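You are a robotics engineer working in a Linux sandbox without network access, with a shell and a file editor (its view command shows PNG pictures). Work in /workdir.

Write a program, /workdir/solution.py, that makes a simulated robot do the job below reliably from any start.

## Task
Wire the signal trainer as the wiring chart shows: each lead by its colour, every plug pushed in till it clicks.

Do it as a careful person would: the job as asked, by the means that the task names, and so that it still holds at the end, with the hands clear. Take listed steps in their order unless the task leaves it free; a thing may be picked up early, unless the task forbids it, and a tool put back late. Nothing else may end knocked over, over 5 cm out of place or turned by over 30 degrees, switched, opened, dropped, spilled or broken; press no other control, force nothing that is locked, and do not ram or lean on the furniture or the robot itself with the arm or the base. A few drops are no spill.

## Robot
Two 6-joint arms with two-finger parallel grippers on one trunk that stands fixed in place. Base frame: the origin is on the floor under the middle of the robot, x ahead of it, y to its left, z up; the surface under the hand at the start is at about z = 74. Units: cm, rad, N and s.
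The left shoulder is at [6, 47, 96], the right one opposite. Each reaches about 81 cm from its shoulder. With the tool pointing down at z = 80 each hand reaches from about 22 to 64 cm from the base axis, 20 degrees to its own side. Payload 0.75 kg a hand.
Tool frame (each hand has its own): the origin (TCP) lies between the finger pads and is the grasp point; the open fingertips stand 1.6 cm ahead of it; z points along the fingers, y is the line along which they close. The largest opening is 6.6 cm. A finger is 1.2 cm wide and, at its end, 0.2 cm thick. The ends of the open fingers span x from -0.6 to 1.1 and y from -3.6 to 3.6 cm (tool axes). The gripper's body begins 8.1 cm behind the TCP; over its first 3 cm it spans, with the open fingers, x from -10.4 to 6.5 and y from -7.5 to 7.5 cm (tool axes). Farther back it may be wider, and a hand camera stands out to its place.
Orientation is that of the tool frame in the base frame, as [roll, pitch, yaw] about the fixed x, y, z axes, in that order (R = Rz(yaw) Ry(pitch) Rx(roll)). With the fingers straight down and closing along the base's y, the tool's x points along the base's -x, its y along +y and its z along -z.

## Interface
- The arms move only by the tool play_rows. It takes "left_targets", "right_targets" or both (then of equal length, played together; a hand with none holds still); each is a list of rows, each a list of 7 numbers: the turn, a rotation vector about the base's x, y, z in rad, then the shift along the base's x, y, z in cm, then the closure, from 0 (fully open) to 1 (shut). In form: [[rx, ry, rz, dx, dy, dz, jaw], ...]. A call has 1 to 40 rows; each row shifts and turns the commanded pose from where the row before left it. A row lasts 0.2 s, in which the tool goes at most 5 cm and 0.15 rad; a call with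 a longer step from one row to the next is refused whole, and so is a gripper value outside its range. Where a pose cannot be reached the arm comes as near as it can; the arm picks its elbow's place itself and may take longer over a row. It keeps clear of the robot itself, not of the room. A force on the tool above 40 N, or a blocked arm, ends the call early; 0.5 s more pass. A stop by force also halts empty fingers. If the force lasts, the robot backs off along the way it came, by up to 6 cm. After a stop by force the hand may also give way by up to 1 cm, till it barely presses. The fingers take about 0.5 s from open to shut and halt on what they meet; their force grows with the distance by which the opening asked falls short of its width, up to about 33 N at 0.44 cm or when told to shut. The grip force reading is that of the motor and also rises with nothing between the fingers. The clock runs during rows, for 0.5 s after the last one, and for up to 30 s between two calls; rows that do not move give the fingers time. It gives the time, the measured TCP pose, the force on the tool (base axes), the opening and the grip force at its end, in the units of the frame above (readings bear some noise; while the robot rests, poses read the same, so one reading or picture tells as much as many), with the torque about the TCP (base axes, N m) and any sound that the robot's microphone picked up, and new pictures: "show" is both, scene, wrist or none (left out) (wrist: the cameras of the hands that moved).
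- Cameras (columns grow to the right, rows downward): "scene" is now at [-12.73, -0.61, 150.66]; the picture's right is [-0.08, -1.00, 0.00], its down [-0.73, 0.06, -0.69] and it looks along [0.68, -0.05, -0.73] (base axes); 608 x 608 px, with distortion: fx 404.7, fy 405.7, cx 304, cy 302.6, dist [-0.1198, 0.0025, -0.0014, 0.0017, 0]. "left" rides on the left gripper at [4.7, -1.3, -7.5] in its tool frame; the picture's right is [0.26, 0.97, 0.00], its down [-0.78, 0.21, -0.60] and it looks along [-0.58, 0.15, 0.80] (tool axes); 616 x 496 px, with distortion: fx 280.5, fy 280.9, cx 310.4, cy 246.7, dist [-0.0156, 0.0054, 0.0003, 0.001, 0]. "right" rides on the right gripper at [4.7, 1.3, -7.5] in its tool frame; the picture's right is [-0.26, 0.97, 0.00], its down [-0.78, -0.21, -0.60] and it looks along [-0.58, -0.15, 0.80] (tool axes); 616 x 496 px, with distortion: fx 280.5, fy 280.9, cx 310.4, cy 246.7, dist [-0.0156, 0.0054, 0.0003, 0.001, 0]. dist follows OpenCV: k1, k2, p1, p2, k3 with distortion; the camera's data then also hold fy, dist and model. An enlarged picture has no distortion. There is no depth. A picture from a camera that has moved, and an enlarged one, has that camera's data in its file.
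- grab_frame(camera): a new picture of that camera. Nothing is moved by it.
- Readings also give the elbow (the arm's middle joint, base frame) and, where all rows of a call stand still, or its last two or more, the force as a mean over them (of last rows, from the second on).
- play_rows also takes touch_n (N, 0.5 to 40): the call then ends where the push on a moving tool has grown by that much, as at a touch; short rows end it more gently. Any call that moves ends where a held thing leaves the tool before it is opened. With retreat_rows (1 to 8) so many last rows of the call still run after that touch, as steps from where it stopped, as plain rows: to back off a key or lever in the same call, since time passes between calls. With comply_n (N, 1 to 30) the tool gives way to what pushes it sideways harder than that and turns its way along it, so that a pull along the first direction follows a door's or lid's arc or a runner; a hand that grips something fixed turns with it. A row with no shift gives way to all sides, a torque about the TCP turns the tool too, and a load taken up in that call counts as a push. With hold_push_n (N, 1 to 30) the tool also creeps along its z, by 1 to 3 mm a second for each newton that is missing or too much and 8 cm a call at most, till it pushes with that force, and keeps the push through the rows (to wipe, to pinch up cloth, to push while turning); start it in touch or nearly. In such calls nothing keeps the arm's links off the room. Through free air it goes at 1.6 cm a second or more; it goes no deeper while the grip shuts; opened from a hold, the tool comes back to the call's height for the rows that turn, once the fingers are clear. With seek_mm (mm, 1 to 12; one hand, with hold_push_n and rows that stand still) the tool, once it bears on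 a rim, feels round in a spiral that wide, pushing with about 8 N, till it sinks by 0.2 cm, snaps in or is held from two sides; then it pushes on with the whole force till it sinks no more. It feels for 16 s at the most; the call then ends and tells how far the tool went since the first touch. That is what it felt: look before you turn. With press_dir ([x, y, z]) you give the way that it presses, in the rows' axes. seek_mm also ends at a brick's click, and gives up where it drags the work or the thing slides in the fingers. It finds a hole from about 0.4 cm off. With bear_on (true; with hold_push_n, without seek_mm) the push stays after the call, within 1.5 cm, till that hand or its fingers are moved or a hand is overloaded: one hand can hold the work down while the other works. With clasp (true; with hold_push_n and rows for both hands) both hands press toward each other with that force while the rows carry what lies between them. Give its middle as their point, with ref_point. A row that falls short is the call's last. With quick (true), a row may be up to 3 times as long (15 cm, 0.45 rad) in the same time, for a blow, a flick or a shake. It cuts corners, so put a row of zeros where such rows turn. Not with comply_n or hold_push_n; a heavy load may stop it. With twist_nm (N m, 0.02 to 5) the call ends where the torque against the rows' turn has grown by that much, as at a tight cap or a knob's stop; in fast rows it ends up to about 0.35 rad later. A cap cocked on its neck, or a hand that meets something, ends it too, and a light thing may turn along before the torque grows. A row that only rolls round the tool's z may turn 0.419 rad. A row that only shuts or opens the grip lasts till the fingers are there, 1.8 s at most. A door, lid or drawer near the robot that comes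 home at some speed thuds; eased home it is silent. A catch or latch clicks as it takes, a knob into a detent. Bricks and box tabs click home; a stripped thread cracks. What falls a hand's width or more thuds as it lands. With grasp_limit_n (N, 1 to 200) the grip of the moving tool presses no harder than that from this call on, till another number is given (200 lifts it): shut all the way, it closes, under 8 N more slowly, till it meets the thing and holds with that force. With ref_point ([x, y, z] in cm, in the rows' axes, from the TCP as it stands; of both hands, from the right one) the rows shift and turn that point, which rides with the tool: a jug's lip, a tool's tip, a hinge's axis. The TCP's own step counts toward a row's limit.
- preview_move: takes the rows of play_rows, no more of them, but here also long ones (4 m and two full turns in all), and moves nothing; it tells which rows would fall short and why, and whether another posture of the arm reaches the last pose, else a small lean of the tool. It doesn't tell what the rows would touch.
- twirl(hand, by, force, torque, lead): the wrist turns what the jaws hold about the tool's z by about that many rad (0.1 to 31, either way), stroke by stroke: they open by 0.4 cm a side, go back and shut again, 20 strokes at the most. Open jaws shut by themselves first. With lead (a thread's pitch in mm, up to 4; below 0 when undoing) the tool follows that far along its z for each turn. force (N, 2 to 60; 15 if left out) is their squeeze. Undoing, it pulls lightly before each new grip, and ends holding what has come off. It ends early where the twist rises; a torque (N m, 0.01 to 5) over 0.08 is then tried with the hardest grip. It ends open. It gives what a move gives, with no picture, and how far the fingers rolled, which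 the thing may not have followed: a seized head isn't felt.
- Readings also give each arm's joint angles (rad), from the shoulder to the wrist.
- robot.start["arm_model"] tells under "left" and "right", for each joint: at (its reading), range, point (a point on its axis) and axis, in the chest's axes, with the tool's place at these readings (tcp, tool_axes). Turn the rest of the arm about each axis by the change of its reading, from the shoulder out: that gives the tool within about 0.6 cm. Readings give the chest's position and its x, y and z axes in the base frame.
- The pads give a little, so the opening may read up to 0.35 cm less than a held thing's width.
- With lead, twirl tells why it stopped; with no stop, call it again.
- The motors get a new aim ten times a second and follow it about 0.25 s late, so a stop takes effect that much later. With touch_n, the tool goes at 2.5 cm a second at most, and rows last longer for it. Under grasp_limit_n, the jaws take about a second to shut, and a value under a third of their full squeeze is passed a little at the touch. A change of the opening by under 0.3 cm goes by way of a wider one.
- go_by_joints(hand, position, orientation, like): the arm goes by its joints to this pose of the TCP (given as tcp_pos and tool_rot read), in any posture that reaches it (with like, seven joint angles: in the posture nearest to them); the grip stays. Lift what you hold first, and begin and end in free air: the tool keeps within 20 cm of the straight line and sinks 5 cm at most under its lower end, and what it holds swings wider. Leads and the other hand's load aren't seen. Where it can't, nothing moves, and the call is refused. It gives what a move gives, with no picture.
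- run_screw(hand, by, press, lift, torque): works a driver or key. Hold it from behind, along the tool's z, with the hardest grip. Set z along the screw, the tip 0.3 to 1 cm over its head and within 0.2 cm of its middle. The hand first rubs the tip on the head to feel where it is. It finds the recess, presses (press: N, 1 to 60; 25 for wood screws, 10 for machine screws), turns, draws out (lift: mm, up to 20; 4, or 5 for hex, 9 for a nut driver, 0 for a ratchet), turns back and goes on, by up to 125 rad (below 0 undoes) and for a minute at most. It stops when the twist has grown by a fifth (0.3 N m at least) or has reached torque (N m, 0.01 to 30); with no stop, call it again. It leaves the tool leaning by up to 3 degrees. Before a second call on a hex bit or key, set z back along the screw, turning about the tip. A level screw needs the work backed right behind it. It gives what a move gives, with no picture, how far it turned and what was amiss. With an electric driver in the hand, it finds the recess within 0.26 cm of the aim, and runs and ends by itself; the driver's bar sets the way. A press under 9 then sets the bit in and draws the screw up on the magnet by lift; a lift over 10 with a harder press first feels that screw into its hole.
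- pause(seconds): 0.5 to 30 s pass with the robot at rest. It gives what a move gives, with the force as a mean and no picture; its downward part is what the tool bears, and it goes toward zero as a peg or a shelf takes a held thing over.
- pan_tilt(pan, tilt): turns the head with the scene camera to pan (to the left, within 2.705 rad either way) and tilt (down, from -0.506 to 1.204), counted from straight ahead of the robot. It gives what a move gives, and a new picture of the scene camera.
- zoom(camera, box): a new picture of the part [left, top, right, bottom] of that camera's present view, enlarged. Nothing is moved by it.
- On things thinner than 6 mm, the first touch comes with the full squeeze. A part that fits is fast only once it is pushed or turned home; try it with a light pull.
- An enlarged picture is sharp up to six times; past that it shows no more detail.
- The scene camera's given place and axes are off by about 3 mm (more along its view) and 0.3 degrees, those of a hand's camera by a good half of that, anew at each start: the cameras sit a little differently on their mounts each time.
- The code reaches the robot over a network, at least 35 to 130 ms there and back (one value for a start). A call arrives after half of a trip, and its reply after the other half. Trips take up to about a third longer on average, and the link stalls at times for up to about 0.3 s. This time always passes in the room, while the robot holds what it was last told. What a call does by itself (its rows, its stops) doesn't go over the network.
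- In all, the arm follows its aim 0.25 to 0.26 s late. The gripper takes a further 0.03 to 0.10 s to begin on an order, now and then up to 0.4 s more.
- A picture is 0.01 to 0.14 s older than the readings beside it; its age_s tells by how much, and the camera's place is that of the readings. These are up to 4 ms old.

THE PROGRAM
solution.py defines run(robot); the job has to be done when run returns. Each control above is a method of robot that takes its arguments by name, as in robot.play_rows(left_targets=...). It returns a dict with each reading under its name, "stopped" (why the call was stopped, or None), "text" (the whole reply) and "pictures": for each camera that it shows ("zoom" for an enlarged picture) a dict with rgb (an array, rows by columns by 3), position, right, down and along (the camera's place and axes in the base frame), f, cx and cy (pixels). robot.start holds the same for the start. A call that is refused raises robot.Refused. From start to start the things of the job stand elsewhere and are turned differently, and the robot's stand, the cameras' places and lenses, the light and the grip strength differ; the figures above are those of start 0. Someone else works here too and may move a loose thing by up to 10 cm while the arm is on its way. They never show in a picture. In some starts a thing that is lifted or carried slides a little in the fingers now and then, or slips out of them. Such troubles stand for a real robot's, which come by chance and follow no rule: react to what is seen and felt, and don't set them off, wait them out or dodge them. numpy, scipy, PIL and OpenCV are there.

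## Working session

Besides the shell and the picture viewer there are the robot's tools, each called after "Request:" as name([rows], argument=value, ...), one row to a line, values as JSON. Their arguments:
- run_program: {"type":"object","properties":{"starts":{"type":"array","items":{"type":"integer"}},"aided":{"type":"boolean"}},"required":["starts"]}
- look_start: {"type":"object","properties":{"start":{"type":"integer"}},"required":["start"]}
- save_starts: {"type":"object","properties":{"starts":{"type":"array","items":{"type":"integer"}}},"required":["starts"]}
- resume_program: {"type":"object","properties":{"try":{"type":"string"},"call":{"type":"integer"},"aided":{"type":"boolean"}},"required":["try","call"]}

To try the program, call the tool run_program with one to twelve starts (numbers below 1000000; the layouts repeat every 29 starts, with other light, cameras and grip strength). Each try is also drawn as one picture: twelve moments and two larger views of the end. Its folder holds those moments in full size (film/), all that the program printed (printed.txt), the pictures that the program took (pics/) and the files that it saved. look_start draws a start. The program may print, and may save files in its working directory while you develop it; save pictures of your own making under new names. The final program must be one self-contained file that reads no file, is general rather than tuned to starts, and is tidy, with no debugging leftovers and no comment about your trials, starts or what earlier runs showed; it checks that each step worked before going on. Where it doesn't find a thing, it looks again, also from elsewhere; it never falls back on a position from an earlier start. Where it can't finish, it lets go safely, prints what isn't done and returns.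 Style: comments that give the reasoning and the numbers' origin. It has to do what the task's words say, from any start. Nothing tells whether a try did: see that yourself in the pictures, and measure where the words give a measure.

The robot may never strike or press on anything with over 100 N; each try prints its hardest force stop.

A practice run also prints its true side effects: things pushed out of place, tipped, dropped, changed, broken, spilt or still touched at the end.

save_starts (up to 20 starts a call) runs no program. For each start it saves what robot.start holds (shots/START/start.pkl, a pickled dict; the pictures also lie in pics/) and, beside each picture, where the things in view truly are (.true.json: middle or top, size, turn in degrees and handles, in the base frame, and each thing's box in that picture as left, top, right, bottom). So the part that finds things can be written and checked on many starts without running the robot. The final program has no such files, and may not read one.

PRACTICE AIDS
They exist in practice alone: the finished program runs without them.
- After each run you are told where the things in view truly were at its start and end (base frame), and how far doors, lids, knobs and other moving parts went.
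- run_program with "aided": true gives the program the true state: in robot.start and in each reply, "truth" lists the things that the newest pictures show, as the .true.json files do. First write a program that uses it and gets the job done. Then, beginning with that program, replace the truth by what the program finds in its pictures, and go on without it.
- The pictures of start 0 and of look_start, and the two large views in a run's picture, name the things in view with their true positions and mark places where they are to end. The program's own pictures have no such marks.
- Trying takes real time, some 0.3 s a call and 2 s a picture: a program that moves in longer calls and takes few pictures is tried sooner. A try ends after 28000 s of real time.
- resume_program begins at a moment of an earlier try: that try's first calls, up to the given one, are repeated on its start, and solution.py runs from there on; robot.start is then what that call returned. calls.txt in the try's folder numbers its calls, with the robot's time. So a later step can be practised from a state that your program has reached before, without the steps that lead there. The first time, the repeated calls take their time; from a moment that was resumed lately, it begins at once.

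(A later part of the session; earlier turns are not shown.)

```bash
cd /workdir && cat src/a_geom.py src/b_shape.py src/c_bench.py
```

```text
"""Wire the signal trainer as its chart shows.

The head camera finds the sockets, reads the chart and finds the plugs.  The arms' readings are
off by up to 2 cm and 6 degrees, so a hand's own camera steers every grasp and every insertion.
Lengths are in cm, angles in rad unless a name or comment says degrees.
"""
import contextlib
import copy
import functools
import itertools
from collections import namedtuple

import cv2
import numpy as np
from scipy.linalg import block_diag
from scipy.ndimage import gaussian_filter1d, maximum_filter1d
from scipy.optimize import linear_sum_assignment
from scipy.spatial.transform import Rotation

BENCH = 74.0                 # height of the bench, from the job sheet
BENCH_EDGE = 19.0            # its front edge, measured from a hand's camera
UP = np.array([0.0, 0.0, 1.0])

# A plug, measured in enlarged pictures.  Its frame has the origin in the middle of the body and
# x along the pin; the body is a square bar with rounded edges, the lead leaves through a cone.
BODY_HALF, BODY_SIDE, BODY_ROUND = 1.7, 0.65, 0.2
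PIN_TIP, PIN_RADIUS, PIN_TAPER, PIN_POINT = 3.1, 0.15, 0.25, 0.07
CONE_END, CONE_WIDE, CONE_NARROW = -2.7, 0.42, 0.28
PIN_DEPTH = PIN_TIP - BODY_HALF      # how deep the pin is when the body meets the socket
LEAD_RADIUS = 0.2
LEAD_SPAN = 45.0             # from plug middle to plug middle with the lead pulled straight
LYING = BENCH + BODY_SIDE    # height of a lying plug's axis

# A socket is a dark disc with a bright ring round its hole, on an upright face of the trainer.
SOCKET_HEIGHT = BENCH + 3.6
DISC_RADIUS = 0.877
TRAINER_TOP = BENCH + 6.3


# ---------------------------------------------------------------- geometry

def first(items):
    return items[0]


def unit(v):
    return np.asarray(v, float) / np.linalg.norm(v)


def distances(points, point):
    return np.linalg.norm(points - point, axis=-1)


def turn(rotvec):
    return Rotation.from_rotvec(rotvec).as_matrix()


def turn_between(start, end):
    """Rotation vector, about the base's axes, that takes one orientation into another."""
    return Rotation.from_matrix(end @ start.T).as_rotvec()


class Pose:
    """A frame: its origin p and its axes as the columns of R."""

    def __init__(self, p, R):
        self.p, self.R = np.array(p, float), np.array(R, float)

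    def __matmul__(self, other):
        return Pose(self.p + self.R @ other.p, self.R @ other.R)

    def inverse(self):
        return Pose(-self.R.T @ self.p, self.R.T)

    def out(self, points):
        """Points of this frame, in the outer frame."""
        return np.asarray(points, float) @ self.R.T + self.p

    def into(self, points):
        return (np.asarray(points, float) - self.p) @ self.R

    def shifted(self, shift):
        return Pose(self.p + shift, self.R)

    def nudged(self, step):
        """Shifted by step[:3] and turned by step[3:], both in its own axes."""
        return self @ Pose(step[:3], turn(step[3:]))

    def step_to(self, other):
        """The step with which nudged gives the other pose."""
        return np.r_[self.into(other.p), Rotation.from_matrix(self.R.T @ other.R).as_rotvec()]

    def unrolled(self, side):
        """Rolled about its x till its y comes as near to this side as it can."""
        x = self.R[:, 0]
        z = unit(np.cross(x, side))
        return Pose(self.p, np.column_stack([x, np.cross(z, x), z]))

    def upright(self):
        return self.unrolled(np.cross(UP, self.R[:, 0]))


def rows_through(poses):
    return np.array([[*turn_between(a.R, b.R), *(b.p - a.p)] for a, b in zip(poses, poses[1:])])


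def level_pose(x, y, z, heading):
    return Pose([x, y, z], turn(UP * heading))


class Picture:
    """One picture with its camera.  The camera's frame has x right, y down and z ahead."""

    def __init__(self, data):
        self.rgb = np.ascontiguousarray(data["rgb"], dtype=np.uint8)
        self.height, self.width = self.rgb.shape[:2]
        axes = np.array([data["right"], data["down"], data["along"]], float).T
        self.pose = Pose(data["position"], Rotation.from_matrix(axes).as_matrix())
        self.focal = np.array([data["f"], data.get("fy", data["f"])], float)
        self.centre = np.array([data["cx"], data["cy"]], float)
        self.dist = np.array(data.get("dist", np.zeros(5)), float)

    def project(self, points):
        local = self.pose.into(points)
        depth = np.maximum(local[..., 2], 1e-3)
        x, y = np.clip(local[..., 0] / depth, -20, 20), np.clip(local[..., 1] / depth, -20, 20)
        k1, k2, p1, p2, k3 = self.dist
        r2 = np.minimum(x * x + y * y, 2.0)      # farther out than any corner, the lens model folds back
        radial = 1 + r2 * (k1 + r2 * (k2 + r2 * k3))
        u = x * radial + 2 * p1 * x * y + p2 * (r2 + 2 * x * x)
        v = y * radial + p1 * (r2 + 2 * y * y) + 2 * p2 * x * y
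        return np.stack([u, v], -1) * self.focal + self.centre

    def rays(self, pixels):
        flat = ((np.asarray(pixels, float) - self.centre) / self.focal).reshape(-1, 1, 2)
        flat = cv2.undistortPoints(flat, np.eye(3), self.dist).reshape(-1, 2)
        return np.c_[flat, np.ones(len(flat))] @ self.pose.R.T

    def scale(self, point):
        """Pixels to a cm at a point."""
        return self.focal[0] / max(self.pose.into(point)[2], 1.0)

    def on_level(self, pixels, z):
        """Where the rays through these pixels meet the level z."""
        rays = self.rays(pixels)
        return self.pose.p + rays * ((z - self.pose.p[2]) / rays[:, 2])[:, None]

    def shows(self, pixels, margin=1):
        u, v = pixels[..., 0], pixels[..., 1]
        return (u >= margin) & (v >= margin) & (u < self.width - 1 - margin) & (v < self.height - 1 - margin)

    def sample(self, points):
        """The colours at a grid of points in space, and which of them are in view."""
        pixels = self.project(points).astype(np.float32)
        return cv2.remap(self.rgb, pixels, None, cv2.INTER_LINEAR), self.shows(pixels)

    def homography(self, pose, grid):
        """The matrix that takes (column, row, 1) of an even, flat grid to that point in the camera's frame."""
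        corner, right, down = self.pose.into(pose.out(grid[[0, 0, 1], [0, 1, 0]]))
        return np.column_stack([right - corner, down - corner, corner])

    def box_round(self, points, least):
        """A zoom box round these points, at least so many pixels wide and high."""
        pixels = self.project(points)
        return self.box(pixels.min(0), pixels.max(0), least)

    def box(self, low, high, least):
        size = np.array([self.width, self.height])
        half = np.minimum(np.maximum(high - low, least), size) / 2
        middle = np.clip((low + high) / 2, half, size - half)
        return [int(round(v)) for v in (*(middle - half), *(middle + half))]


def grey(rgb):
    return rgb.astype(np.float32) @ np.float32([0.3, 0.5, 0.2])


def ramp(value, low, high):
    return np.clip((value - low) / (high - low), 0, 1)


def round_kernel(diameter):
    size = int(round(diameter)) | 1
    return cv2.getStructuringElement(cv2.MORPH_ELLIPSE, (size, size))


# ---------------------------------------------------------------- shapes and their outlines

def turned_part(profile):
    """Points on a part that is round about x, from its (x, radius) stations."""
    angles = np.linspace(0, 2 * np.pi, 48, endpoint=False)
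    return np.array([[x, r * np.cos(a), r * np.sin(a)] for x, r in profile for a in angles])


def rounded_bar(half, radius):
    """Points on the eight rounded corners of a bar."""
    steps = np.linspace(0, np.pi / 2, 6)
    corner = np.array([[np.sin(a), np.cos(a) * np.cos(b), np.cos(a) * np.sin(b)] for a in steps for b in steps])
    signs = np.array(list(itertools.product((-1, 1), repeat=3)))
    return (signs[:, None] * (np.array(half) - radius + radius * corner)).reshape(-1, 3)


# Every part is convex, so its outline in a picture is the hull of its points.
BODY = rounded_bar((BODY_HALF, BODY_SIDE, BODY_SIDE), BODY_ROUND)
CONE = turned_part([(-BODY_HALF, CONE_WIDE), (CONE_END, CONE_NARROW)])
PIN = turned_part([(BODY_HALF, PIN_RADIUS), (PIN_TIP - PIN_TAPER, PIN_RADIUS), (PIN_TIP, PIN_POINT)])
STUB = turned_part([(CONE_END, LEAD_RADIUS), (CONE_END - 1.2, LEAD_RADIUS)])
DISC = turned_part([(0, DISC_RADIUS)])

# A finger's blade and knuckle as corners (x, z, thickness) in the tool's frame, triangulated from
# the hand camera's pictures at several openings.
FINGER = ([(0.8, 1.55, 0.2), (-0.25, 1.55, 0.2), (-1.3, -5.9, 1.9), (2.0, -4.0, 1.9)],
          [(2.0, -4.0, 1.9), (3.05, -5.1, 1.9), (3.05, -6.2, 1.9), (2.2, -6.9, 1.9), (-1.3, -6.9, 1.9)])


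def fingers(opening, grown=0.0):
    """Corners of both fingers in the tool's frame, as convex pieces, grown by so much all round."""
    pieces = []
    for side, piece in itertools.product((-1, 1), FINGER):
        corners = [[x, side * (opening / 2 + y), z] for x, z, thick in piece for y in (0, thick)]
        pieces.append((np.array(corners)[:, None] + grown * np.r_[np.eye(3), -np.eye(3)]).reshape(-1, 3))
    return pieces


def polygon(picture, pose, part):
    return cv2.convexHull(picture.project(pose.out(part)).astype(np.float32))[:, 0]


def paint(shape, polygons):
    mask = np.zeros(shape, np.uint8)
    for corners in polygons:
        cv2.fillConvexPoly(mask, np.round(corners * 16).astype(np.int32), 1, shift=4)
    return mask


def outline(picture, pose, part, spacing=3.0):
    """Points of a part along its outline, about so many pixels apart, and the outward normals."""
    pixels = picture.project(pose.out(part))
    order = cv2.convexHull(pixels.astype(np.float32), returnPoints=False)[:, 0]
    order = np.r_[order, order[0]]
    edges = np.diff(pixels[order], axis=0)
    lengths = np.maximum(np.linalg.norm(edges, axis=1), 1e-6)
    ends = np.cumsum(lengths)
    along = np.arange(spacing / 2, ends[-1], max(spacing, ends[-1] / 300))
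    edge = np.searchsorted(ends, along)
    left = ((ends[edge] - along) / lengths[edge])[:, None]
    points = left * part[order[edge]] + (1 - left) * part[order[edge + 1]]
    normals = edges[edge, ::-1] * [1, -1] / lengths[edge, None]
    return points, normals


def profiles(image, pixels, normals, steps):
    grid = (pixels[:, None] + normals[:, None] * steps[:, None]).astype(np.float32)
    return cv2.remap(image.astype(np.float32), grid, None, cv2.INTER_LINEAR, borderMode=cv2.BORDER_REPLICATE)


def strongest(response, steps):
    """For each row: where its peak lies, to a fraction of a step, and how high it is."""
    rows = np.arange(len(response))
    best = np.argmax(response[:, 1:-1], axis=1) + 1
    before, peak, after = (response[rows, best + k] for k in (-1, 0, 1))
    bend = np.minimum(before - 2 * peak + after, -1e-6)
    shift = np.clip((before - after) / (2 * bend), -1, 1)
    return steps[best] + shift * (steps[1] - steps[0]), peak


def likeness_edges(likeness, pixels, normals, reach):
    """How far along each normal the likeness falls from the thing's to the background's."""
    steps = np.linspace(-1.5, 1.5, 49) * reach
    slope = -gaussian_filter1d(profiles(likeness, pixels, normals, steps), 2.5, axis=1, order=1) * 6.3
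    offset, height = strongest(slope * np.exp(-0.25 * (steps / reach) ** 2), steps)
    return offset, ramp(height, 0.15, 0.5)


def colour_edges(rgb, pixels, normals, reach):
    """How far along each normal the colour changes most.  This has no bias to either side."""
    steps = np.arange(-2 * reach, 2 * reach + 0.1, 0.5)
    slope = gaussian_filter1d(profiles(rgb, pixels, normals, steps), 1.5, axis=1, order=1)
    offset, height = strongest(np.linalg.norm(slope, axis=2) * np.exp(-0.5 * (steps / reach) ** 2), steps)
    return offset, ramp(height, 1.0, 5.0)


def fit_pose(picture, pose, points, normals, offsets, weights, noise, belief):
    """Move a pose so that its points meet the edges found; belief is (pose, spread of each step)."""
    targets = picture.project(pose.out(points)) + normals * offsets[:, None]

    def misses(trial):
        return np.sum((picture.project(trial.out(points)) - targets) * normals, axis=1)

    for wider in (3, 2, 1, 1):
        miss = misses(pose)
        slopes = np.array([misses(pose.nudged(step)) - miss for step in np.eye(6) * 1e-4]).T / 1e-4
        # Cauchy weights shed the points that found another thing's edge.  Neighbouring points
        # share their errors, so eight of them count as one.
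        weight = weights / (1 + (miss / (wider * noise)) ** 2) / noise ** 2 / 8
        stiffness = 1 / np.square(belief[1])
        step = np.linalg.solve(slopes.T @ (slopes * weight[:, None]) + np.diag(stiffness),
                               stiffness * pose.step_to(belief[0]) - slopes.T @ (weight * miss))
        pose = pose.nudged(step)
    return pose, misses(pose)


# ---------------------------------------------------------------- finding plugs on the bench

# Hue in degrees, how far it may be off, and the saturations between which a colour counts more and
# more.  Green needs the most, because the bench is a pale green; yellow is narrow against card.
HUES = {"red": (2, 25, 0.22, 0.42), "yellow": (46, 12, 0.3, 0.5),
        "green": (133, 22, 0.33, 0.48), "blue": (222, 25, 0.25, 0.45)}
COLOURS = (*HUES, "black")
BENCH_TINT = np.float32([0.77, 1.0, 0.88])   # red, green and blue of the bench in neutral light


def hsv(rgb):
    return np.moveaxis(cv2.cvtColor(np.float32(rgb) / 255, cv2.COLOR_RGB2HSV), -1, 0)


def bench_colour(rgb):
    """The colour of the bench in a picture, which tells that camera's brightness and cast."""
    hue, saturation, value = hsv(rgb)
    pale_green = (abs(hue - 140) < 55) & (saturation > 0.08) & (saturation < 0.4) & (value > 0.2)
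    return np.median(rgb[pale_green], axis=0) if pale_green.sum() > 200 else 130 * BENCH_TINT


def likeness(rgb, colour, bench):
    """How much each pixel looks like a lead of this colour, or like a pin's "metal", from 0 to 1."""
    if colour in HUES:
        # Half of the bench's tint is put down to the light; the rest may be sheen on the bench.
        hue, saturation, value = hsv(rgb * np.sqrt(BENCH_TINT * bench[1] / bench))
        middle, width, pale, full = HUES[colour]
        off = abs((hue - middle + 180) % 360 - 180)
        return ramp(off, 1.4 * width, width) * ramp(saturation, pale, full) * ramp(value * 255 / bench[1], 0.1, 0.2)
    # Shade keeps the bench's green, while black plastic and metal lack it.
    ratio = np.float32(rgb / bench)
    red, green, blue = np.moveaxis(ratio, -1, 0)
    neutral = ramp((0.7 * red + 0.3 * blue - green) / (green + 0.15), 0.04, 0.11)
    neutral *= ramp(np.ptp(ratio, axis=-1) / (ratio.max(-1) + 0.15), 0.42, 0.3)
    if colour == "metal":
        return neutral
    return np.maximum(neutral * ramp(green, 0.9, 0.7), ramp(ratio.max(-1), 0.25, 0.15))


def finger_mask(picture, tool, opening):
    """The fingers in a hand's picture: what is grey where they are, give or take 3 mm."""
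    near = paint(picture.rgb.shape[:2], [polygon(picture, tool, piece) for piece in fingers(opening, 0.3)])
    bench = bench_colour(picture.rgb)
    dull = (likeness(picture.rgb, "metal", bench) > 0.4) | ((picture.rgb / bench).max(-1) < 0.4)
    return near & cv2.morphologyEx(np.uint8(dull), cv2.MORPH_CLOSE, round_kernel(3))


class BenchMap:
    """A patch of the bench as seen from one place, laid flat at the height of a lying plug."""

    CELL = 0.125

    def __init__(self, pictures, low, high, hidden=None):
        self.eye, self.low = pictures[0].pose.p, np.array(low, float)
        x, y = np.meshgrid(*(np.arange(a, b, self.CELL) for a, b in zip(low, high)))
        self.points = np.stack([x, y, np.full_like(x, LYING)], -1)
        self.rgb, self.known = np.zeros(self.points.shape, np.float32), np.zeros(x.shape, bool)
        bench = bench_colour(pictures[0].rgb)
        for picture in pictures:
            colours, shown = picture.sample(self.points)
            if hidden is not None:
                pixels = np.float32(picture.project(self.points))
                shown &= cv2.remap(cv2.dilate(hidden, round_kernel(5)), pixels, None, cv2.INTER_NEAREST) == 0
            self.rgb[shown] = colours[shown] * bench / bench_colour(picture.rgb)
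            self.known |= shown
        self.like = {colour: likeness(self.rgb, colour, bench) * self.known for colour in COLOURS}
        # Anything dark that is far wider than a plug is the robot itself or some other part.
        dark = np.uint8((self.like["black"] > 0.3) | ~self.known)
        self.known &= cv2.dilate(cv2.morphologyEx(dark, cv2.MORPH_OPEN, self.disc(3.2)), self.disc(0.3)) == 0
        tint = self.rgb / np.maximum(self.rgb.sum(-1, keepdims=True), 1) - bench / bench.sum()
        self.bare = ramp(np.linalg.norm(tint, axis=-1), 0.075, 0.045) * ramp(self.like["black"], 0.7, 0.3)
        self.bulky = cv2.morphologyEx(np.uint8((self.bare < 0.5) & self.known), cv2.MORPH_OPEN, self.disc(3.0))

    def disc(self, diameter):
        return round_kernel(diameter / self.CELL)

    def cells(self, points):
        """Where points in space show in the map, as (column, row)."""
        rays = np.asarray(points, float) - self.eye
        flat = self.eye + rays * ((LYING - self.eye[2]) / rays[..., 2:])
        return (flat[..., :2] - self.low) / self.CELL

    def cover(self, pose, parts):
        hulls = [cv2.convexHull(self.cells(pose.out(part)).astype(np.float32))[:, 0] for part in parts]
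        return paint(self.known.shape, hulls)

    def at(self, layer, points):
        cells = np.round(self.cells(points)).astype(int)
        return layer[np.clip(cells[..., 1], 0, layer.shape[0] - 1), np.clip(cells[..., 0], 0, layer.shape[1] - 1)]

    def plugs(self, colour):
        """(score, pose) of what looks like a plug of this colour, the best first."""
        # Where another lead lies on top nothing is known of this one.
        others = np.max([self.like[other] for other in HUES if other != colour], axis=0)
        known = np.float32(self.known & (cv2.dilate(others, self.disc(0.3)) < 0.5))
        like = np.float32(self.like[colour]) * known
        lumps = cv2.GaussianBlur(like, (0, 0), 0.5 / self.CELL) - cv2.GaussianBlur(like, (0, 0), 2 / self.CELL)
        rows, columns = np.nonzero((lumps == cv2.dilate(lumps, self.disc(2.5))) & (lumps > 0.25))
        layers = [np.pad(np.float32(layer), 60) for layer in (like, known, (1 - self.bare) * self.known)]
        found = [self.match_plug(layers, rows[k], columns[k]) for k in np.argsort(-lumps[rows, columns])[:7]]
        kept = []
        for score, pose in sorted(found, key=lambda hit: -hit[0]):
            if all(np.linalg.norm(pose.p - other.p) > 1.3 and abs(other.into(pose.p)[1]) + max(
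                    abs(other.into(pose.p)[0]) - 3.0, 0) > 1.1 for _, other in kept):
                kept.append((score, self.pin_first(colour, pose)))
        return kept

    def match_plug(self, layers, row, column):
        """The lying plug that best explains the lump at a cell: colour inside, none just outside."""
        windows = [layer[row:row + 121, column:column + 121] for layer in layers]
        centre = self.points[row, column]
        best = (-np.inf, None)
        for heading in np.radians(np.arange(0, 360, 10)):
            pose = level_pose(*centre, heading)
            hulls = [cv2.convexHull(np.float32(self.cells(pose.out(part)) - [column, row] + 44))[:, 0]
                     for part in (BODY, CONE, STUB)]
            inside = paint((89, 89), hulls)
            rim = cv2.dilate(paint((89, 89), hulls[:2]), self.disc(1.4)) & ~cv2.dilate(inside, self.disc(0.3))
            sums = [[cv2.matchTemplate(window, np.float32(mask), cv2.TM_CCORR) for window in windows[:count]]
                    for mask, count in ((inside, 2), (rim, 3))]
            (colour_in, known_in), (colour_out, known_out, cluttered) = sums
            # A hidden part neither speaks for a plug nor fully against it.
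            score = (colour_in / (0.75 * known_in + 0.25 * inside.sum()) - colour_out / (known_out + 20)
                     - 0.4 * cluttered / (known_out + 20))
            _, top, _, at = cv2.minMaxLoc(score)
            if top > best[0]:
                best = (top, pose.shifted(np.r_[(np.array(at) - 16) * self.CELL, 0]))
        return best

    def core(self, colour):
        """Where a lead itself shows, without the blurred fringe that bleeds into a strand across it."""
        if colour not in HUES:      # red blurred into the bench's green is grey, and would pass for black
            fringe = cv2.dilate(self.like["red"], self.disc(0.3)) > 0.1
            return np.uint8((self.like[colour] > 0.12) & (ink(self.rgb.max(-1), 2.4 / self.CELL) > 0.33) & ~fringe)
        chroma = np.ptp(self.rgb, axis=-1) * (self.like[colour] > 0.25)
        return np.uint8(chroma > 0.5 * cv2.dilate(chroma, self.disc(1.8)))

    def followed(self, colour, plug, under=()):
        """The points of a lead from a plug on, till it passes under a strand of none of these colours."""
        own = self.core(colour) | self.cover(plug, (BODY, CONE, STUB))
        if colour not in HUES:      # black fades in the shade, so only a coloured strand breaks it
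            own = cv2.dilate(own, self.disc(1.1)) & ~np.max([self.core(other) for other in HUES], axis=0)
        bridges = [cv2.dilate(self.core(other), self.disc(0.9)) for other in under]
        _, pieces = cv2.connectedComponents(np.max([own, *bridges], axis=0))
        return self.points[(pieces == self.at(pieces, plug.p)) & (own > 0)]

    def pin_first(self, colour, plug):
        """A dull pin can pass for a black cone; the lead going on beyond it cannot."""
        radius, angle = np.meshgrid(np.arange(3.4, 5.5, 0.25), np.arange(-0.6, 0.6, 0.03))
        fan = np.stack([radius * np.cos(angle), radius * np.sin(angle), np.full_like(radius, -0.3)], -1)
        lead = self.core(colour) * self.known
        ahead, behind = (self.at(lead, plug.out(fan * [side, 1, 1])).max(0).mean() for side in (1, -1))
        return plug.nudged([0, 0, 0, 0, 0, np.pi * (ahead > behind + 0.35)])
```

```bash
cd /workdir && cat src/d_trainer.py src/e_near.py
```

```text
# ---------------------------------------------------------------- the trainer and its chart

def blobs(mask, least):
    """The pixels (column, row) of each connected part of a mask that has at least so many."""
    count, labels, stats, _ = cv2.connectedComponentsWithStats(np.uint8(mask))
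    for k in range(1, count):
        left, top, width, height, area = stats[k]
        if area >= least:
            yield np.argwhere(labels[top:top + height, left:left + width] == k)[:, ::-1] + [left, top]


def ink(image, width):
    """How dark each pixel is against the ground round it, for marks narrower than width."""
    ground = cv2.morphologyEx(cv2.GaussianBlur(image, (0, 0), 1), cv2.MORPH_CLOSE, round_kernel(width))
    return np.clip(1 - image / np.maximum(ground, 1), 0, 1)


def find_row(pictures):
    """The trainer's frame from its row of dark discs, and the row's ends along that frame's y.

    The frame's x points into the sockets, and its origin lies between the outer ones."""
    spots = []
    for picture in pictures:
        scale = picture.focal[0] / 100      # pixels to a cm at the back of the bench
        for pixels in blobs(ink(grey(picture.rgb), 2.6 * scale) > 0.4, scale ** 2):
            flat = picture.on_level(pixels, SOCKET_HEIGHT)[:, :2]
            filled = len(pixels) / (cv2.contourArea(cv2.convexHull(np.int32(pixels))) + np.sqrt(3 * len(pixels)))
            # A filled circle's spread in any direction is half its radius.
            if filled > 0.85 and np.all(abs(2 * flat.std(0) / DISC_RADIUS - 1) < 0.25):
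                spots.append(flat.mean(0))
    spots, row = np.array(spots).reshape(-1, 2), []
    for a, b in itertools.combinations(spots, 2):
        if abs(a[1] - b[1]) > max(8, 2 * abs(a[0] - b[0])):
            along = unit(b - a)
            near = spots[(abs((spots - a) @ [along[1], -along[0]]) < 0.2) & (abs((spots - a) @ along) < 60)]
            row = max(row, near, key=len)
    if len(row) < 6:
        return None
    slope, offset = np.polyfit(row[:, 1], row[:, 0], 1)
    middle = (row[:, 1].min() + row[:, 1].max()) / 2
    frame = level_pose(slope * middle + offset, middle, SOCKET_HEIGHT, -np.arctan(slope))
    return frame, np.ptp(row[:, 1]) / 2


class Face:
    """The trainer's front as the head sees it, with its sockets and the label over each."""

    CELL = 0.05
    LABEL = (1.1, 2.7)       # a label stands between these heights over its socket

    def __init__(self, frame, reach, pictures):
        self.frame, self.reach, self.pictures = frame, reach, pictures
        self.places = self.find_discs()
        # A label's strokes are under 5 mm wide, which shadows are not.
        self.words = [cut_word(ink(self.flat(self.socket(index), self.grid(2.2, *self.LABEL, self.CELL)), 0.55 / self.CELL), 1)
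                      for index in range(len(self.places))]

    def socket(self, index):
        return self.frame @ Pose([0, self.places[index], 0], np.eye(3))

    @staticmethod
    def grid(reach, low, high, cell):
        """Points of the face round a socket, laid out as one reads it."""
        y, z = np.meshgrid(-np.arange(-reach, reach, cell), -np.arange(-high, -low, cell))
        return np.stack([np.zeros_like(y), y, z], -1)

    def flat(self, pose, grid):
        image = np.zeros(grid.shape[:2], np.float32)
        for picture in self.pictures:
            colours, shown = picture.sample(pose.out(grid))
            image[:, shown.all(0)] = grey(colours)[:, shown.all(0)]
        return image

    def find_discs(self):
        half = int(1.25 / self.CELL)
        radius = np.hypot(*np.mgrid[-half:half + 1, -half:half + 1]) * self.CELL
        dark = ink(self.flat(self.frame, self.grid(self.reach, -1.45, 1.45, self.CELL)), 2.4 / self.CELL)
        match = cv2.matchTemplate(dark, np.float32(radius < DISC_RADIUS), cv2.TM_CCOEFF_NORMED).max(0)
        peaks = np.flatnonzero((match == maximum_filter1d(match, 2 * half)) & (match > 0.7))
        return self.reach - (peaks + half) * self.CELL

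    def marks(self, image):
        """The letters and discs in a flat picture of the face, without its soft shadows."""
        strokes, discs = (ink(image, width / self.CELL) for width in (0.6, 2.1))
        return cv2.GaussianBlur(np.where(discs > 0.3, discs, strokes), (0, 0), 1)

    def align(self, picture, hidden, disc, index, filled):
        """Take a disc in a hand's picture for this socket, and lay 16 cm of the face over the head's picture.

        It gives how well the labels then match, and the trainer's frame.  One label alone would not
        do: the hand sees it at a grazing angle, and neighbours differ by a single figure."""
        wide, grid = self.grid(11, -2.6, 4.6, self.CELL), self.grid(8, -1.2, self.LABEL[1], 0.1)
        seen = self.marks(grey(picture.sample(disc.out(wide))[0]))
        shown = cv2.remap(np.uint8(hidden == 0), np.float32(picture.project(disc.out(wide))), None, cv2.INTER_NEAREST)
        shown, to_wide = cv2.erode(shown, round_kernel(7)), np.linalg.inv(picture.homography(disc, wide))
        # What may be off, and how far: the disc's distance, which its size tells only roughly, its
        # place in the picture, and the face's turn, which comes from the arm's readings.
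        eye = disc.into(picture.pose.p)
        across = unit(np.cross(eye, UP))
        doubts = block_diag([0.15 * eye, 0.1 * across, 0.1 * np.cross(unit(eye), across)], 0.07 * np.eye(3))

        def laid(image, errors):
            warp = to_wide @ picture.homography(disc.nudged(errors @ doubts), grid)
            return cv2.warpPerspective(image, warp, grid.shape[1::-1], flags=cv2.INTER_LINEAR | cv2.WARP_INVERSE_MAP)

        wanted = laid(self.marks(self.flat(self.socket(index), wide)), np.zeros(6))
        # The gaps between the boxes and the seated plugs are not flat, and change with the view.
        apart = abs(grid[..., 1:2] + self.places[index] - self.places)
        lettering = grid[..., 2] > self.LABEL[0]
        plain = (apart.min(-1) < 2.3) & (lettering | np.all(apart[..., list(filled)] > 1.6, axis=-1))

        def match(errors, blur, part):
            used = part & (laid(shown, errors) > 0)
            return pattern(laid(seen, errors), blur, used) @ pattern(wanted, blur, used)

        def refined(errors):
            for blur in np.repeat([2.5, 1.5, 0.8], 3):
                used = plain & (laid(shown, errors) > 0)
                now, goal = pattern(laid(seen, errors), blur, used), pattern(wanted, blur, used)
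                slopes = np.array([pattern(laid(seen, errors + nudge), blur, used) - now for nudge in 0.04 * np.eye(6)]) / 0.04
                # Dividing by the match makes up for how much a poor one shortens the step.
                pull = slopes @ (goal / max(now @ goal, 0.4) - now) - 0.01 * errors
                errors = errors + np.linalg.solve(slopes @ slopes.T + 0.01 * np.eye(6), pull)
            return errors

        # Letters repeat, so the fit has to begin near the truth.
        starts = np.array(list(itertools.product(
            np.linspace(-1.6, 1.4, 12), [0], [0], np.linspace(-1.7, 1.7, 7), (-0.6, 0.6), (-0.7, 0.7))))
        fits = map(refined, sorted(starts, key=lambda errors: match(errors, 2.0, plain))[-2:])
        score, errors = max(((match(errors, 0.6, plain & lettering), errors) for errors in fits), key=first)
        return score, disc.nudged(errors @ doubts) @ Pose([0, -self.places[index], 0], np.eye(3))


def pattern(image, blur, used):
    """The used pixels of a blurred image, scaled so that the product of two such is their correlation."""
    values = cv2.GaussianBlur(image * used, (0, 0), blur)[used]
    values -= values.sum() / max(len(values), 1)
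    return values / (np.linalg.norm(values) + 1e-6)


def cut_word(darkness, hairline):
    """The word in a patch, stretched to one size.  Hairlines, and what touches the rim, are no letters."""
    size = np.array(darkness.shape[::-1])
    strokes = cv2.morphologyEx(darkness, cv2.MORPH_OPEN, round_kernel(hairline))
    letters = [pixels for pixels in blobs(strokes > 0.55 * np.percentile(strokes, 97), 25)
               if pixels.min() > 0 and np.all(pixels.max(0) < size - 1) and np.ptp(pixels[:, 1]) > 0.2 * size[1]
               and len(pixels) > 1.2 * hairline * np.ptp(pixels[:, 1])]
    if not letters:
        return None
    (left, top), (right, bottom) = np.vstack(letters).min(0), np.vstack(letters).max(0) + 1
    return cv2.GaussianBlur(cv2.resize(darkness[top:bottom, left:right], (120, 32)), (0, 0), 1.5)


def word_match(a, b):
    if a is None or b is None:
        return 0.0
    return float(cv2.matchTemplate(np.pad(a, 2, mode="edge"), b, cv2.TM_CCOEFF_NORMED).max())


def chart_bars(picture, frame):
    """For each colour the two ends of the bar that stands for its lead on the chart."""
    scale = picture.focal[0] / 100
    paper = cv2.morphologyEx(picture.rgb, cv2.MORPH_CLOSE, round_kernel(3 * scale))
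    _, saturation, value = hsv(paper)
    white = (saturation < 0.25) & (value > 0.6 * np.percentile(value, 95))
    # Seen against white paper, a bar is judged as if the bench had that paper's light.
    light = np.median(paper[white], axis=0) * BENCH_TINT * 0.8
    found = {}
    for colour in COLOURS:
        mask = np.uint8((likeness(picture.rgb, colour, light) > 0.4) & white)
        if colour == "black":
            mask = cv2.morphologyEx(mask, cv2.MORPH_OPEN, round_kernel(0.4 * scale))
        for pixels in blobs(mask, 5 * scale):
            middle = pixels.mean(0)
            along = np.linalg.svd(pixels - middle, full_matrices=False)[2][0]
            along *= np.sign(along[0])
            reach, across = (pixels - middle) @ along, (pixels - middle) @ [along[1], -along[0]]
            behind = frame.into(picture.on_level([middle], TRAINER_TOP)[0])[0] > 5
            if behind and np.ptp(reach) > 8 * scale and np.ptp(reach) > 6 * np.ptp(across):
                found.setdefault(colour, []).append(middle + np.outer([reach.min(), reach.max()], along))

    # The bars stand one under the other, which other stripes on the wall do not.
    def stack(bar):
        length = np.ptp(bar[:, 0])
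        return {colour: ends for colour in found for ends in found[colour]
                if np.all(abs(ends - bar) < [0.2 * length, 1.2 * length])}

    return max((stack(ends) for colour in found for ends in found[colour]), key=len, default={})


def read_chart(picture, face):
    """For each colour the two sockets whose labels match the words at the ends of its bar."""
    bars = chart_bars(picture, face.frame)
    if len(bars) < len(COLOURS) or len(face.places) < 2 * len(bars):
        return None
    order = sorted(bars, key=lambda colour: bars[colour][:, 1].mean())
    # The chart is laid flat with its bars 300 pixels long and 70 apart; a word's box takes up
    # 0.6 of that length beside each end and lies a little higher than the bar.
    flat = np.float32([[x, 70 * (k + 1)] for k in range(len(order)) for x in (200, 500)])
    warp, _ = cv2.findHomography(np.float32([bars[colour] for colour in order]).reshape(-1, 2), flat)
    chart = ink(cv2.warpPerspective(grey(picture.rgb), warp, (700, 420), borderMode=cv2.BORDER_REPLICATE), 31)
    words = [cut_word(chart[70 * k + 29:70 * k + 91, left:left + 180], 3)
             for k in range(len(order)) for left in (20, 500)]
    match = np.array([[word_match(word, label) for label in face.words] for word in words])
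    _, sockets = linear_sum_assignment(-match)
    if np.any(match.argmax(1) != sockets) or match.max(1).min() < 0.6:
        return None
    return {colour: tuple(sockets[2 * k:2 * k + 2]) for k, colour in enumerate(order)}


# ---------------------------------------------------------------- close views from a hand

def free_outline(picture, pose, part, others):
    """The outline of a part where it is in view and clear of the other parts."""
    points, normals = outline(picture, pose, part)
    pixels = picture.project(pose.out(points))
    covered = paint(picture.rgb.shape[:2], [polygon(picture, pose, other) for other in others])
    free = picture.shows(pixels, 4) & (profiles(covered, pixels, normals, np.array([-2, 0, 2])).max(1) == 0)
    return points[free], normals[free], pixels[free]


def fit_parts(picture, pose, spread, parts, hidden, reaches):
    """Fit a pose to the edges of its parts, given as (points, likeness, parts that cover it).

    Edges in the likeness draw it in, over these reaches in cm; then those in the colours, which
    are sharper, settle it.  It also gives the share of the outline that lies on an edge."""
    belief, share = (pose, spread), 0.0
    for reach in (*reaches, 0, 0):
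        found = []
        span = max(reach * picture.scale(pose.p), 3.0)
        for part, like, others in parts:
            points, normals, pixels = free_outline(picture, pose, part, others)
            if len(points):
                offsets, weights = likeness_edges(like, pixels, normals, span)
                if reach == 0:
                    offsets, sharp = colour_edges(picture.rgb, pixels, normals, 2.0)
                    weights = weights * sharp
                # An edge with a finger on its outer side may be that finger's own.
                beyond = profiles(hidden, pixels + normals * offsets[:, None], normals, np.array([4, 6]))
                found.append((points, normals, offsets, weights * (1 - beyond.max(1))))
        if not found:
            return pose, 0.0
        points, normals, offsets, weights = map(np.concatenate, zip(*found))
        pose, misses = fit_pose(picture, pose, points, normals, offsets, weights, span / 3 if reach else 0.5, belief)
        share = np.sum((abs(misses) < 1.5) & (weights > 0.3)) / max(len(weights), 20)
    return pose, share


def fit_plug(picture, colour, pose, spread, hidden, reaches=(0.6, 0.3, 0.15, 0.08)):
    bench = bench_colour(picture.rgb)
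    like, metal = (likeness(picture.rgb, name, bench) for name in (colour, "metal"))
    parts = [(BODY, like, (CONE, PIN)), (CONE, like, (BODY, STUB)), (PIN, metal, (BODY,))]
    return fit_parts(picture, pose, spread, parts, hidden, reaches)


def fit_rolled_plug(picture, colour, pose, spread, hidden):
    """The same for a plug that a twisted lead may have rolled onto an edge, where it looks wider."""
    fits = [fit_plug(picture, colour, pose, spread, hidden)]
    if fits[0][1] < 0.9:
        for roll in (-0.5, 0.5):
            fitted, share = fit_plug(picture, colour, pose.nudged([0, 0, 0, roll, 0, 0]), [*spread[:3], 0.2, *spread[4:]], hidden)
            fits.append((fitted, share - 0.06))
    return max(fits, key=lambda fit: fit[1])


def strand_on_plug(picture, colour, plug, tool, opening):
    """Whether another lead covers some of a held plug.  The plug's own dark edges are thinner than a strand."""
    shape, scale, bench = picture.rgb.shape[:2], picture.scale(plug.p), bench_colour(picture.rgb)
    foreign = np.max([likeness(picture.rgb, other, bench) for other in COLOURS if other != colour], axis=0) > 0.6
    foreign &= paint(shape, [polygon(picture, tool, piece) for piece in fingers(opening, 0.15)]) == 0
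    strands = cv2.morphologyEx(np.uint8(foreign), cv2.MORPH_OPEN, round_kernel(1.65 * LEAD_RADIUS * scale))
    body, pin = (paint(shape, [polygon(picture, plug, part)]) for part in (BODY, PIN))
    return np.sum(strands & (cv2.erode(body, round_kernel(0.15 * scale)) | pin)) > 0.05 * scale ** 2


def fit_disc(picture, pose, spread, hidden, reaches=(0.4, 0.2, 0.1)):
    dark = ramp(ink(grey(picture.rgb), 1.6 * picture.scale(pose.p)), 0.15, 0.55)
    return fit_parts(picture, pose, spread, [(DISC, dark, ())], hidden, reaches)


def find_discs(picture, expected, within, hidden):
    """The poses of the sockets in a hand's picture that are so near to one that is expected."""
    scale = picture.scale(expected.p)
    discs = []
    for pixels in blobs((ink(grey(picture.rgb), 1.6 * scale) > 0.35) & (hidden == 0), 0.3 * scale ** 2):
        rays = picture.rays(pixels) @ expected.R
        if rays[:, 0].min() < 0.05:
            continue
        # On a face 1 cm from the camera the disc would be this small, which gives its distance.
        flat = rays / rays[:, :1]
        _, wide, high = flat.std(0)
        pose = Pose(picture.pose.p + expected.R @ flat.mean(0) * DISC_RADIUS / 2 / wide, expected.R)
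        if 0.55 < high / wide < 1.8 and np.all(abs(expected.into(pose.p)) < within):
            discs.append(pose)
    for pose in sorted(discs, key=lambda pose: abs(expected.into(pose.p)[1])):
        pose, share = fit_disc(picture, pose, [1, 1, 1, 0.01, 0.07, 0.07], hidden, (0.2, 0.1))
        if share > 0.6:
            yield pose
```

```bash
cd /workdir && cat src/f_arm.py
```

```text
# ---------------------------------------------------------------- the arms

WIDEST = 6.6
# How far waist, shoulder and elbow trail their command before they move, measured in small steps.
PLAY = np.array([0.003, 0.014, 0.006])
# Torque for each rad that the command leads waist, shoulder, elbow, forearm and wrist, in N cm,
# from how the force reading grows when the hand is held back.
STIFFNESS = (5500, 26000, 22000, 2000, 9000)
Posture = namedtuple("Posture", "angles axes pivots forearm stretch bend droop roll")


class Setback(Exception):
    """A step did not work; the job looks again and goes on from what it sees."""


class Link:
    """The robot, with its newest readings."""

    def __init__(self, robot):
        self.robot, self.state, self.heard = robot, dict(robot.start), ""

    def call(self, name, **arguments):
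        try:
            reply = getattr(self.robot, name)(**arguments)
        except self.robot.Refused as refusal:
            raise Setback(f"{name} was refused: {refusal}") from refusal
        self.state.update(reply)
        self.heard += f" {reply['heard']}" if "heard" in reply else ""
        return reply

    def look(self, camera):
        return Picture(self.call("grab_frame", camera=camera)["pictures"][camera])

    def zoom(self, camera, box):
        return Picture(self.call("zoom", camera=camera, box=box)["pictures"]["zoom"])


class Arm:
    def __init__(self, link, side):
        self.link, self.side, self.outward = link, side, 1 if side == "left" else -1
        start = link.state
        model = start["arm_model"][side]
        chest = Pose(start["chest position"], np.array(start["chest axes"]).T)
        shoulder, elbow, wrist, tcp = chest.out([*np.array(model["point"])[[1, 3, 5]], model["tcp"]])
        self.shoulder = shoulder
        self.upper, self.fore, self.hand = np.linalg.norm([elbow - shoulder, wrist - elbow, tcp - wrist], axis=1)
        self.lens = Picture(start["pictures"][side])
        self.mount = self.pose.inverse() @ self.lens.pose
        self.asked = WIDEST
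        self.slack = np.zeros(3)     # how far the command leads the first three joints
        self.held = None             # the pose of the plug in the fingers, in the tool's frame

    @property
    def pose(self):
        state = self.link.state
        return Pose(state[f"{self.side}_tcp_pos"], Rotation.from_euler("xyz", state[f"{self.side}_tool_rot"]).as_matrix())

    @property
    def opening(self):
        return self.link.state[f"{self.side}_opening"]

    @property
    def force(self):
        return np.array(self.link.state[f"{self.side}_ft_force"])

    def posture(self, pose):
        """How the arm stands, elbow up, with its tool at a pose."""
        tool = pose.R[:, 2]
        span = pose.p - self.hand * tool - self.shoulder
        stretch = np.linalg.norm(span)
        ahead = unit(span * [1, 1, 0])
        across = np.array([ahead[1], -ahead[0], 0])
        rise = np.arcsin(span[2] / stretch)
        upper, fore = (rise + sign * np.arccos(np.clip((a * a + stretch ** 2 - b * b) / (2 * a * stretch), -1, 1))
                       for sign, a, b in ((1, self.upper, self.fore), (-1, self.fore, self.upper)))
        elbow = self.shoulder + self.upper * (np.cos(upper) * ahead + np.sin(upper) * UP)
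        forearm, under = np.cos(fore) * ahead + np.sin(fore) * UP, np.sin(fore) * ahead - np.cos(fore) * UP
        return Posture(angles=np.array([np.arctan2(ahead[1], ahead[0]), upper, fore - upper]),
                       axes=np.array([UP, across, across]), pivots=np.array([self.shoulder, self.shoulder, elbow]),
                       forearm=forearm, stretch=stretch, bend=np.arccos(np.clip(tool @ forearm, -1, 1)), droop=tool @ under,
                       roll=np.arctan2(forearm @ pose.R[:, 1], -forearm @ pose.R[:, 0]))

    def strain(self, pose):
        """0 for an easy pose, 1 at the limit of what the arm is asked to do.

        The limits leave room for what the hand's camera corrects: the wrist reaches 60.6 cm, bends
        by 2.2, rolls by 3.05 either way, and flips over where it is straight."""
        posture = self.posture(pose)
        return max(0, (posture.stretch - 49) / 7.5, (30 - posture.stretch) / 8, (0.5 - posture.droop) / 0.33,
                   (posture.bend - 1.8) / 0.28, (abs(posture.roll) - 2.55) / 0.33)

    def leading(self, pose, force, point):
        """Where the command has to be for the tool, held at a pose, to put a force on a point.

        The waist is far softer than the rest.  A command that simply lay ahead of the tool would
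        push along the line from the shoulder instead, and jam a pin in its hole."""
        posture, wrist = self.posture(pose), pose.p - self.hand * pose.R[:, 2]
        axes = [*posture.axes, posture.forearm, unit(np.cross(posture.forearm, pose.R[:, 2]))]
        for axis, pivot, stiffness in reversed(list(zip(axes, [*posture.pivots, wrist, wrist], STIFFNESS))):
            lead = turn(axis * (np.cross(point - pivot, force) @ axis) / stiffness)
            pose = Pose(pivot + lead @ (pose.p - pivot), lead @ pose.R)
        return pose

    def way(self, start, goal, speed):
        """Poses, a row apart, along a straight line; the hand rolls the way that its joint allows."""
        axis = np.cross(start.R[:, 2], goal.R[:, 2])
        swing = axis / max(np.linalg.norm(axis), 1e-9) * np.arctan2(np.linalg.norm(axis), start.R[:, 2] @ goal.R[:, 2])

        def at(part, twist):
            return Pose(start.p + part * (goal.p - start.p), turn(part * swing) @ start.R @ turn(part * twist * UP))

        rolls = np.unwrap([self.posture(at(part, 0)).roll for part in np.linspace(0, 1, 7)])
        twist = self.posture(goal).roll - rolls[-1]
        rows = max(np.linalg.norm(goal.p - start.p) / speed, np.hypot(np.linalg.norm(swing), twist) / 0.13)
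        # Long ways begin and end with half steps, so that the soft joints do not swing past.
        steps = np.r_[0.5, np.ones(int(rows)), 0.5] if rows > 1 else np.ones(1)
        return [at(part, twist) for part in np.cumsum(steps) / steps.sum()]

    def rows(self, goals, speed):
        """The rows through these poses, and the turn of the first three joints that ends them."""
        poses = [self.pose]
        for goal in goals:
            poses += self.way(poses[-1], goal, speed)
        rows = rows_through(poses)
        end = self.posture(poses[-1])
        last = end.angles - self.posture(poses[max(len(poses) - 6, 0)]).angles
        # A joint has to be led by its play before it follows, so that much is added to the way.
        extra = np.where(abs(last) > 0.001 + PLAY / 4, PLAY * np.sign(last) - self.slack, 0)
        lead = np.r_[extra @ end.axes, extra @ np.cross(end.axes, poses[-1].p - end.pivots)]
        rows[:5] += lead / min(len(rows), 5)
        return rows, last, extra

    def move(self, *goals, speed, opening=None):
        """Go through these poses; speed is in cm a row."""
        if opening is not None:
            self.asked = opening
        before = self.posture(self.pose).angles
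        rows, last, extra = self.rows(goals, speed)
        for row in range(0, len(rows), 40):
            self.play(rows[row:row + 40])
        now = self.posture(self.pose).angles
        if len(rows) > 5:
            self.slack = np.where(abs(last) > 0.003, PLAY * np.sign(last), self.slack + extra)
        else:
            went = now - before
            self.slack = np.where(abs(went) > 0.002, PLAY * np.sign(went), np.clip(self.slack + extra + last - went, -PLAY, PLAY))

    def play(self, rows):
        jaw = 1 - self.asked / WIDEST
        reply = self.link.call("play_rows", **{f"{self.side}_targets": [[*map(float, row), jaw] for row in rows]})
        if reply["stopped"]:
            raise Setback(f"the {self.side} hand was stopped: {reply['stopped']}")

    def lower(self, goals):
        """Go down through these poses until the fingers meet something, then take the weight off them.

        Through free air the upward force reads under 6 N and the hand trails by 0.3 cm at most."""
        for goal in goals:
            self.move(goal, speed=0.6)
            trace("  lower", goal.p - self.pose.p, self.force)
            if self.force[2] + 12 * max(self.pose.p[2] - goal.p[2], 0) > 9.5:
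                self.play([[0, 0, 0, *(UP * (self.force[2] - 4) / 16)]])      # the arm gives 1 cm for 16 N
                break

    def grip(self, opening):
        self.asked = opening
        self.play(np.zeros((1, 6)))

    def view(self, points, least):
        """An enlarged picture of the hand's camera that holds these points."""
        lens = copy.copy(self.lens)
        lens.pose = self.pose @ self.mount
        return self.link.zoom(self.side, lens.box_round(points, least * np.array([1, lens.height / lens.width])))

    def plug_view(self, plug):
        return self.view(plug.out([[x, y, 0] for x in (-3.6, 3.8) for y in (-1.3, 1.3)]), 150)

    def hides(self, picture):
        """What the fingers cover in a picture of this hand's camera."""
        return finger_mask(picture, self.pose, self.opening)
```

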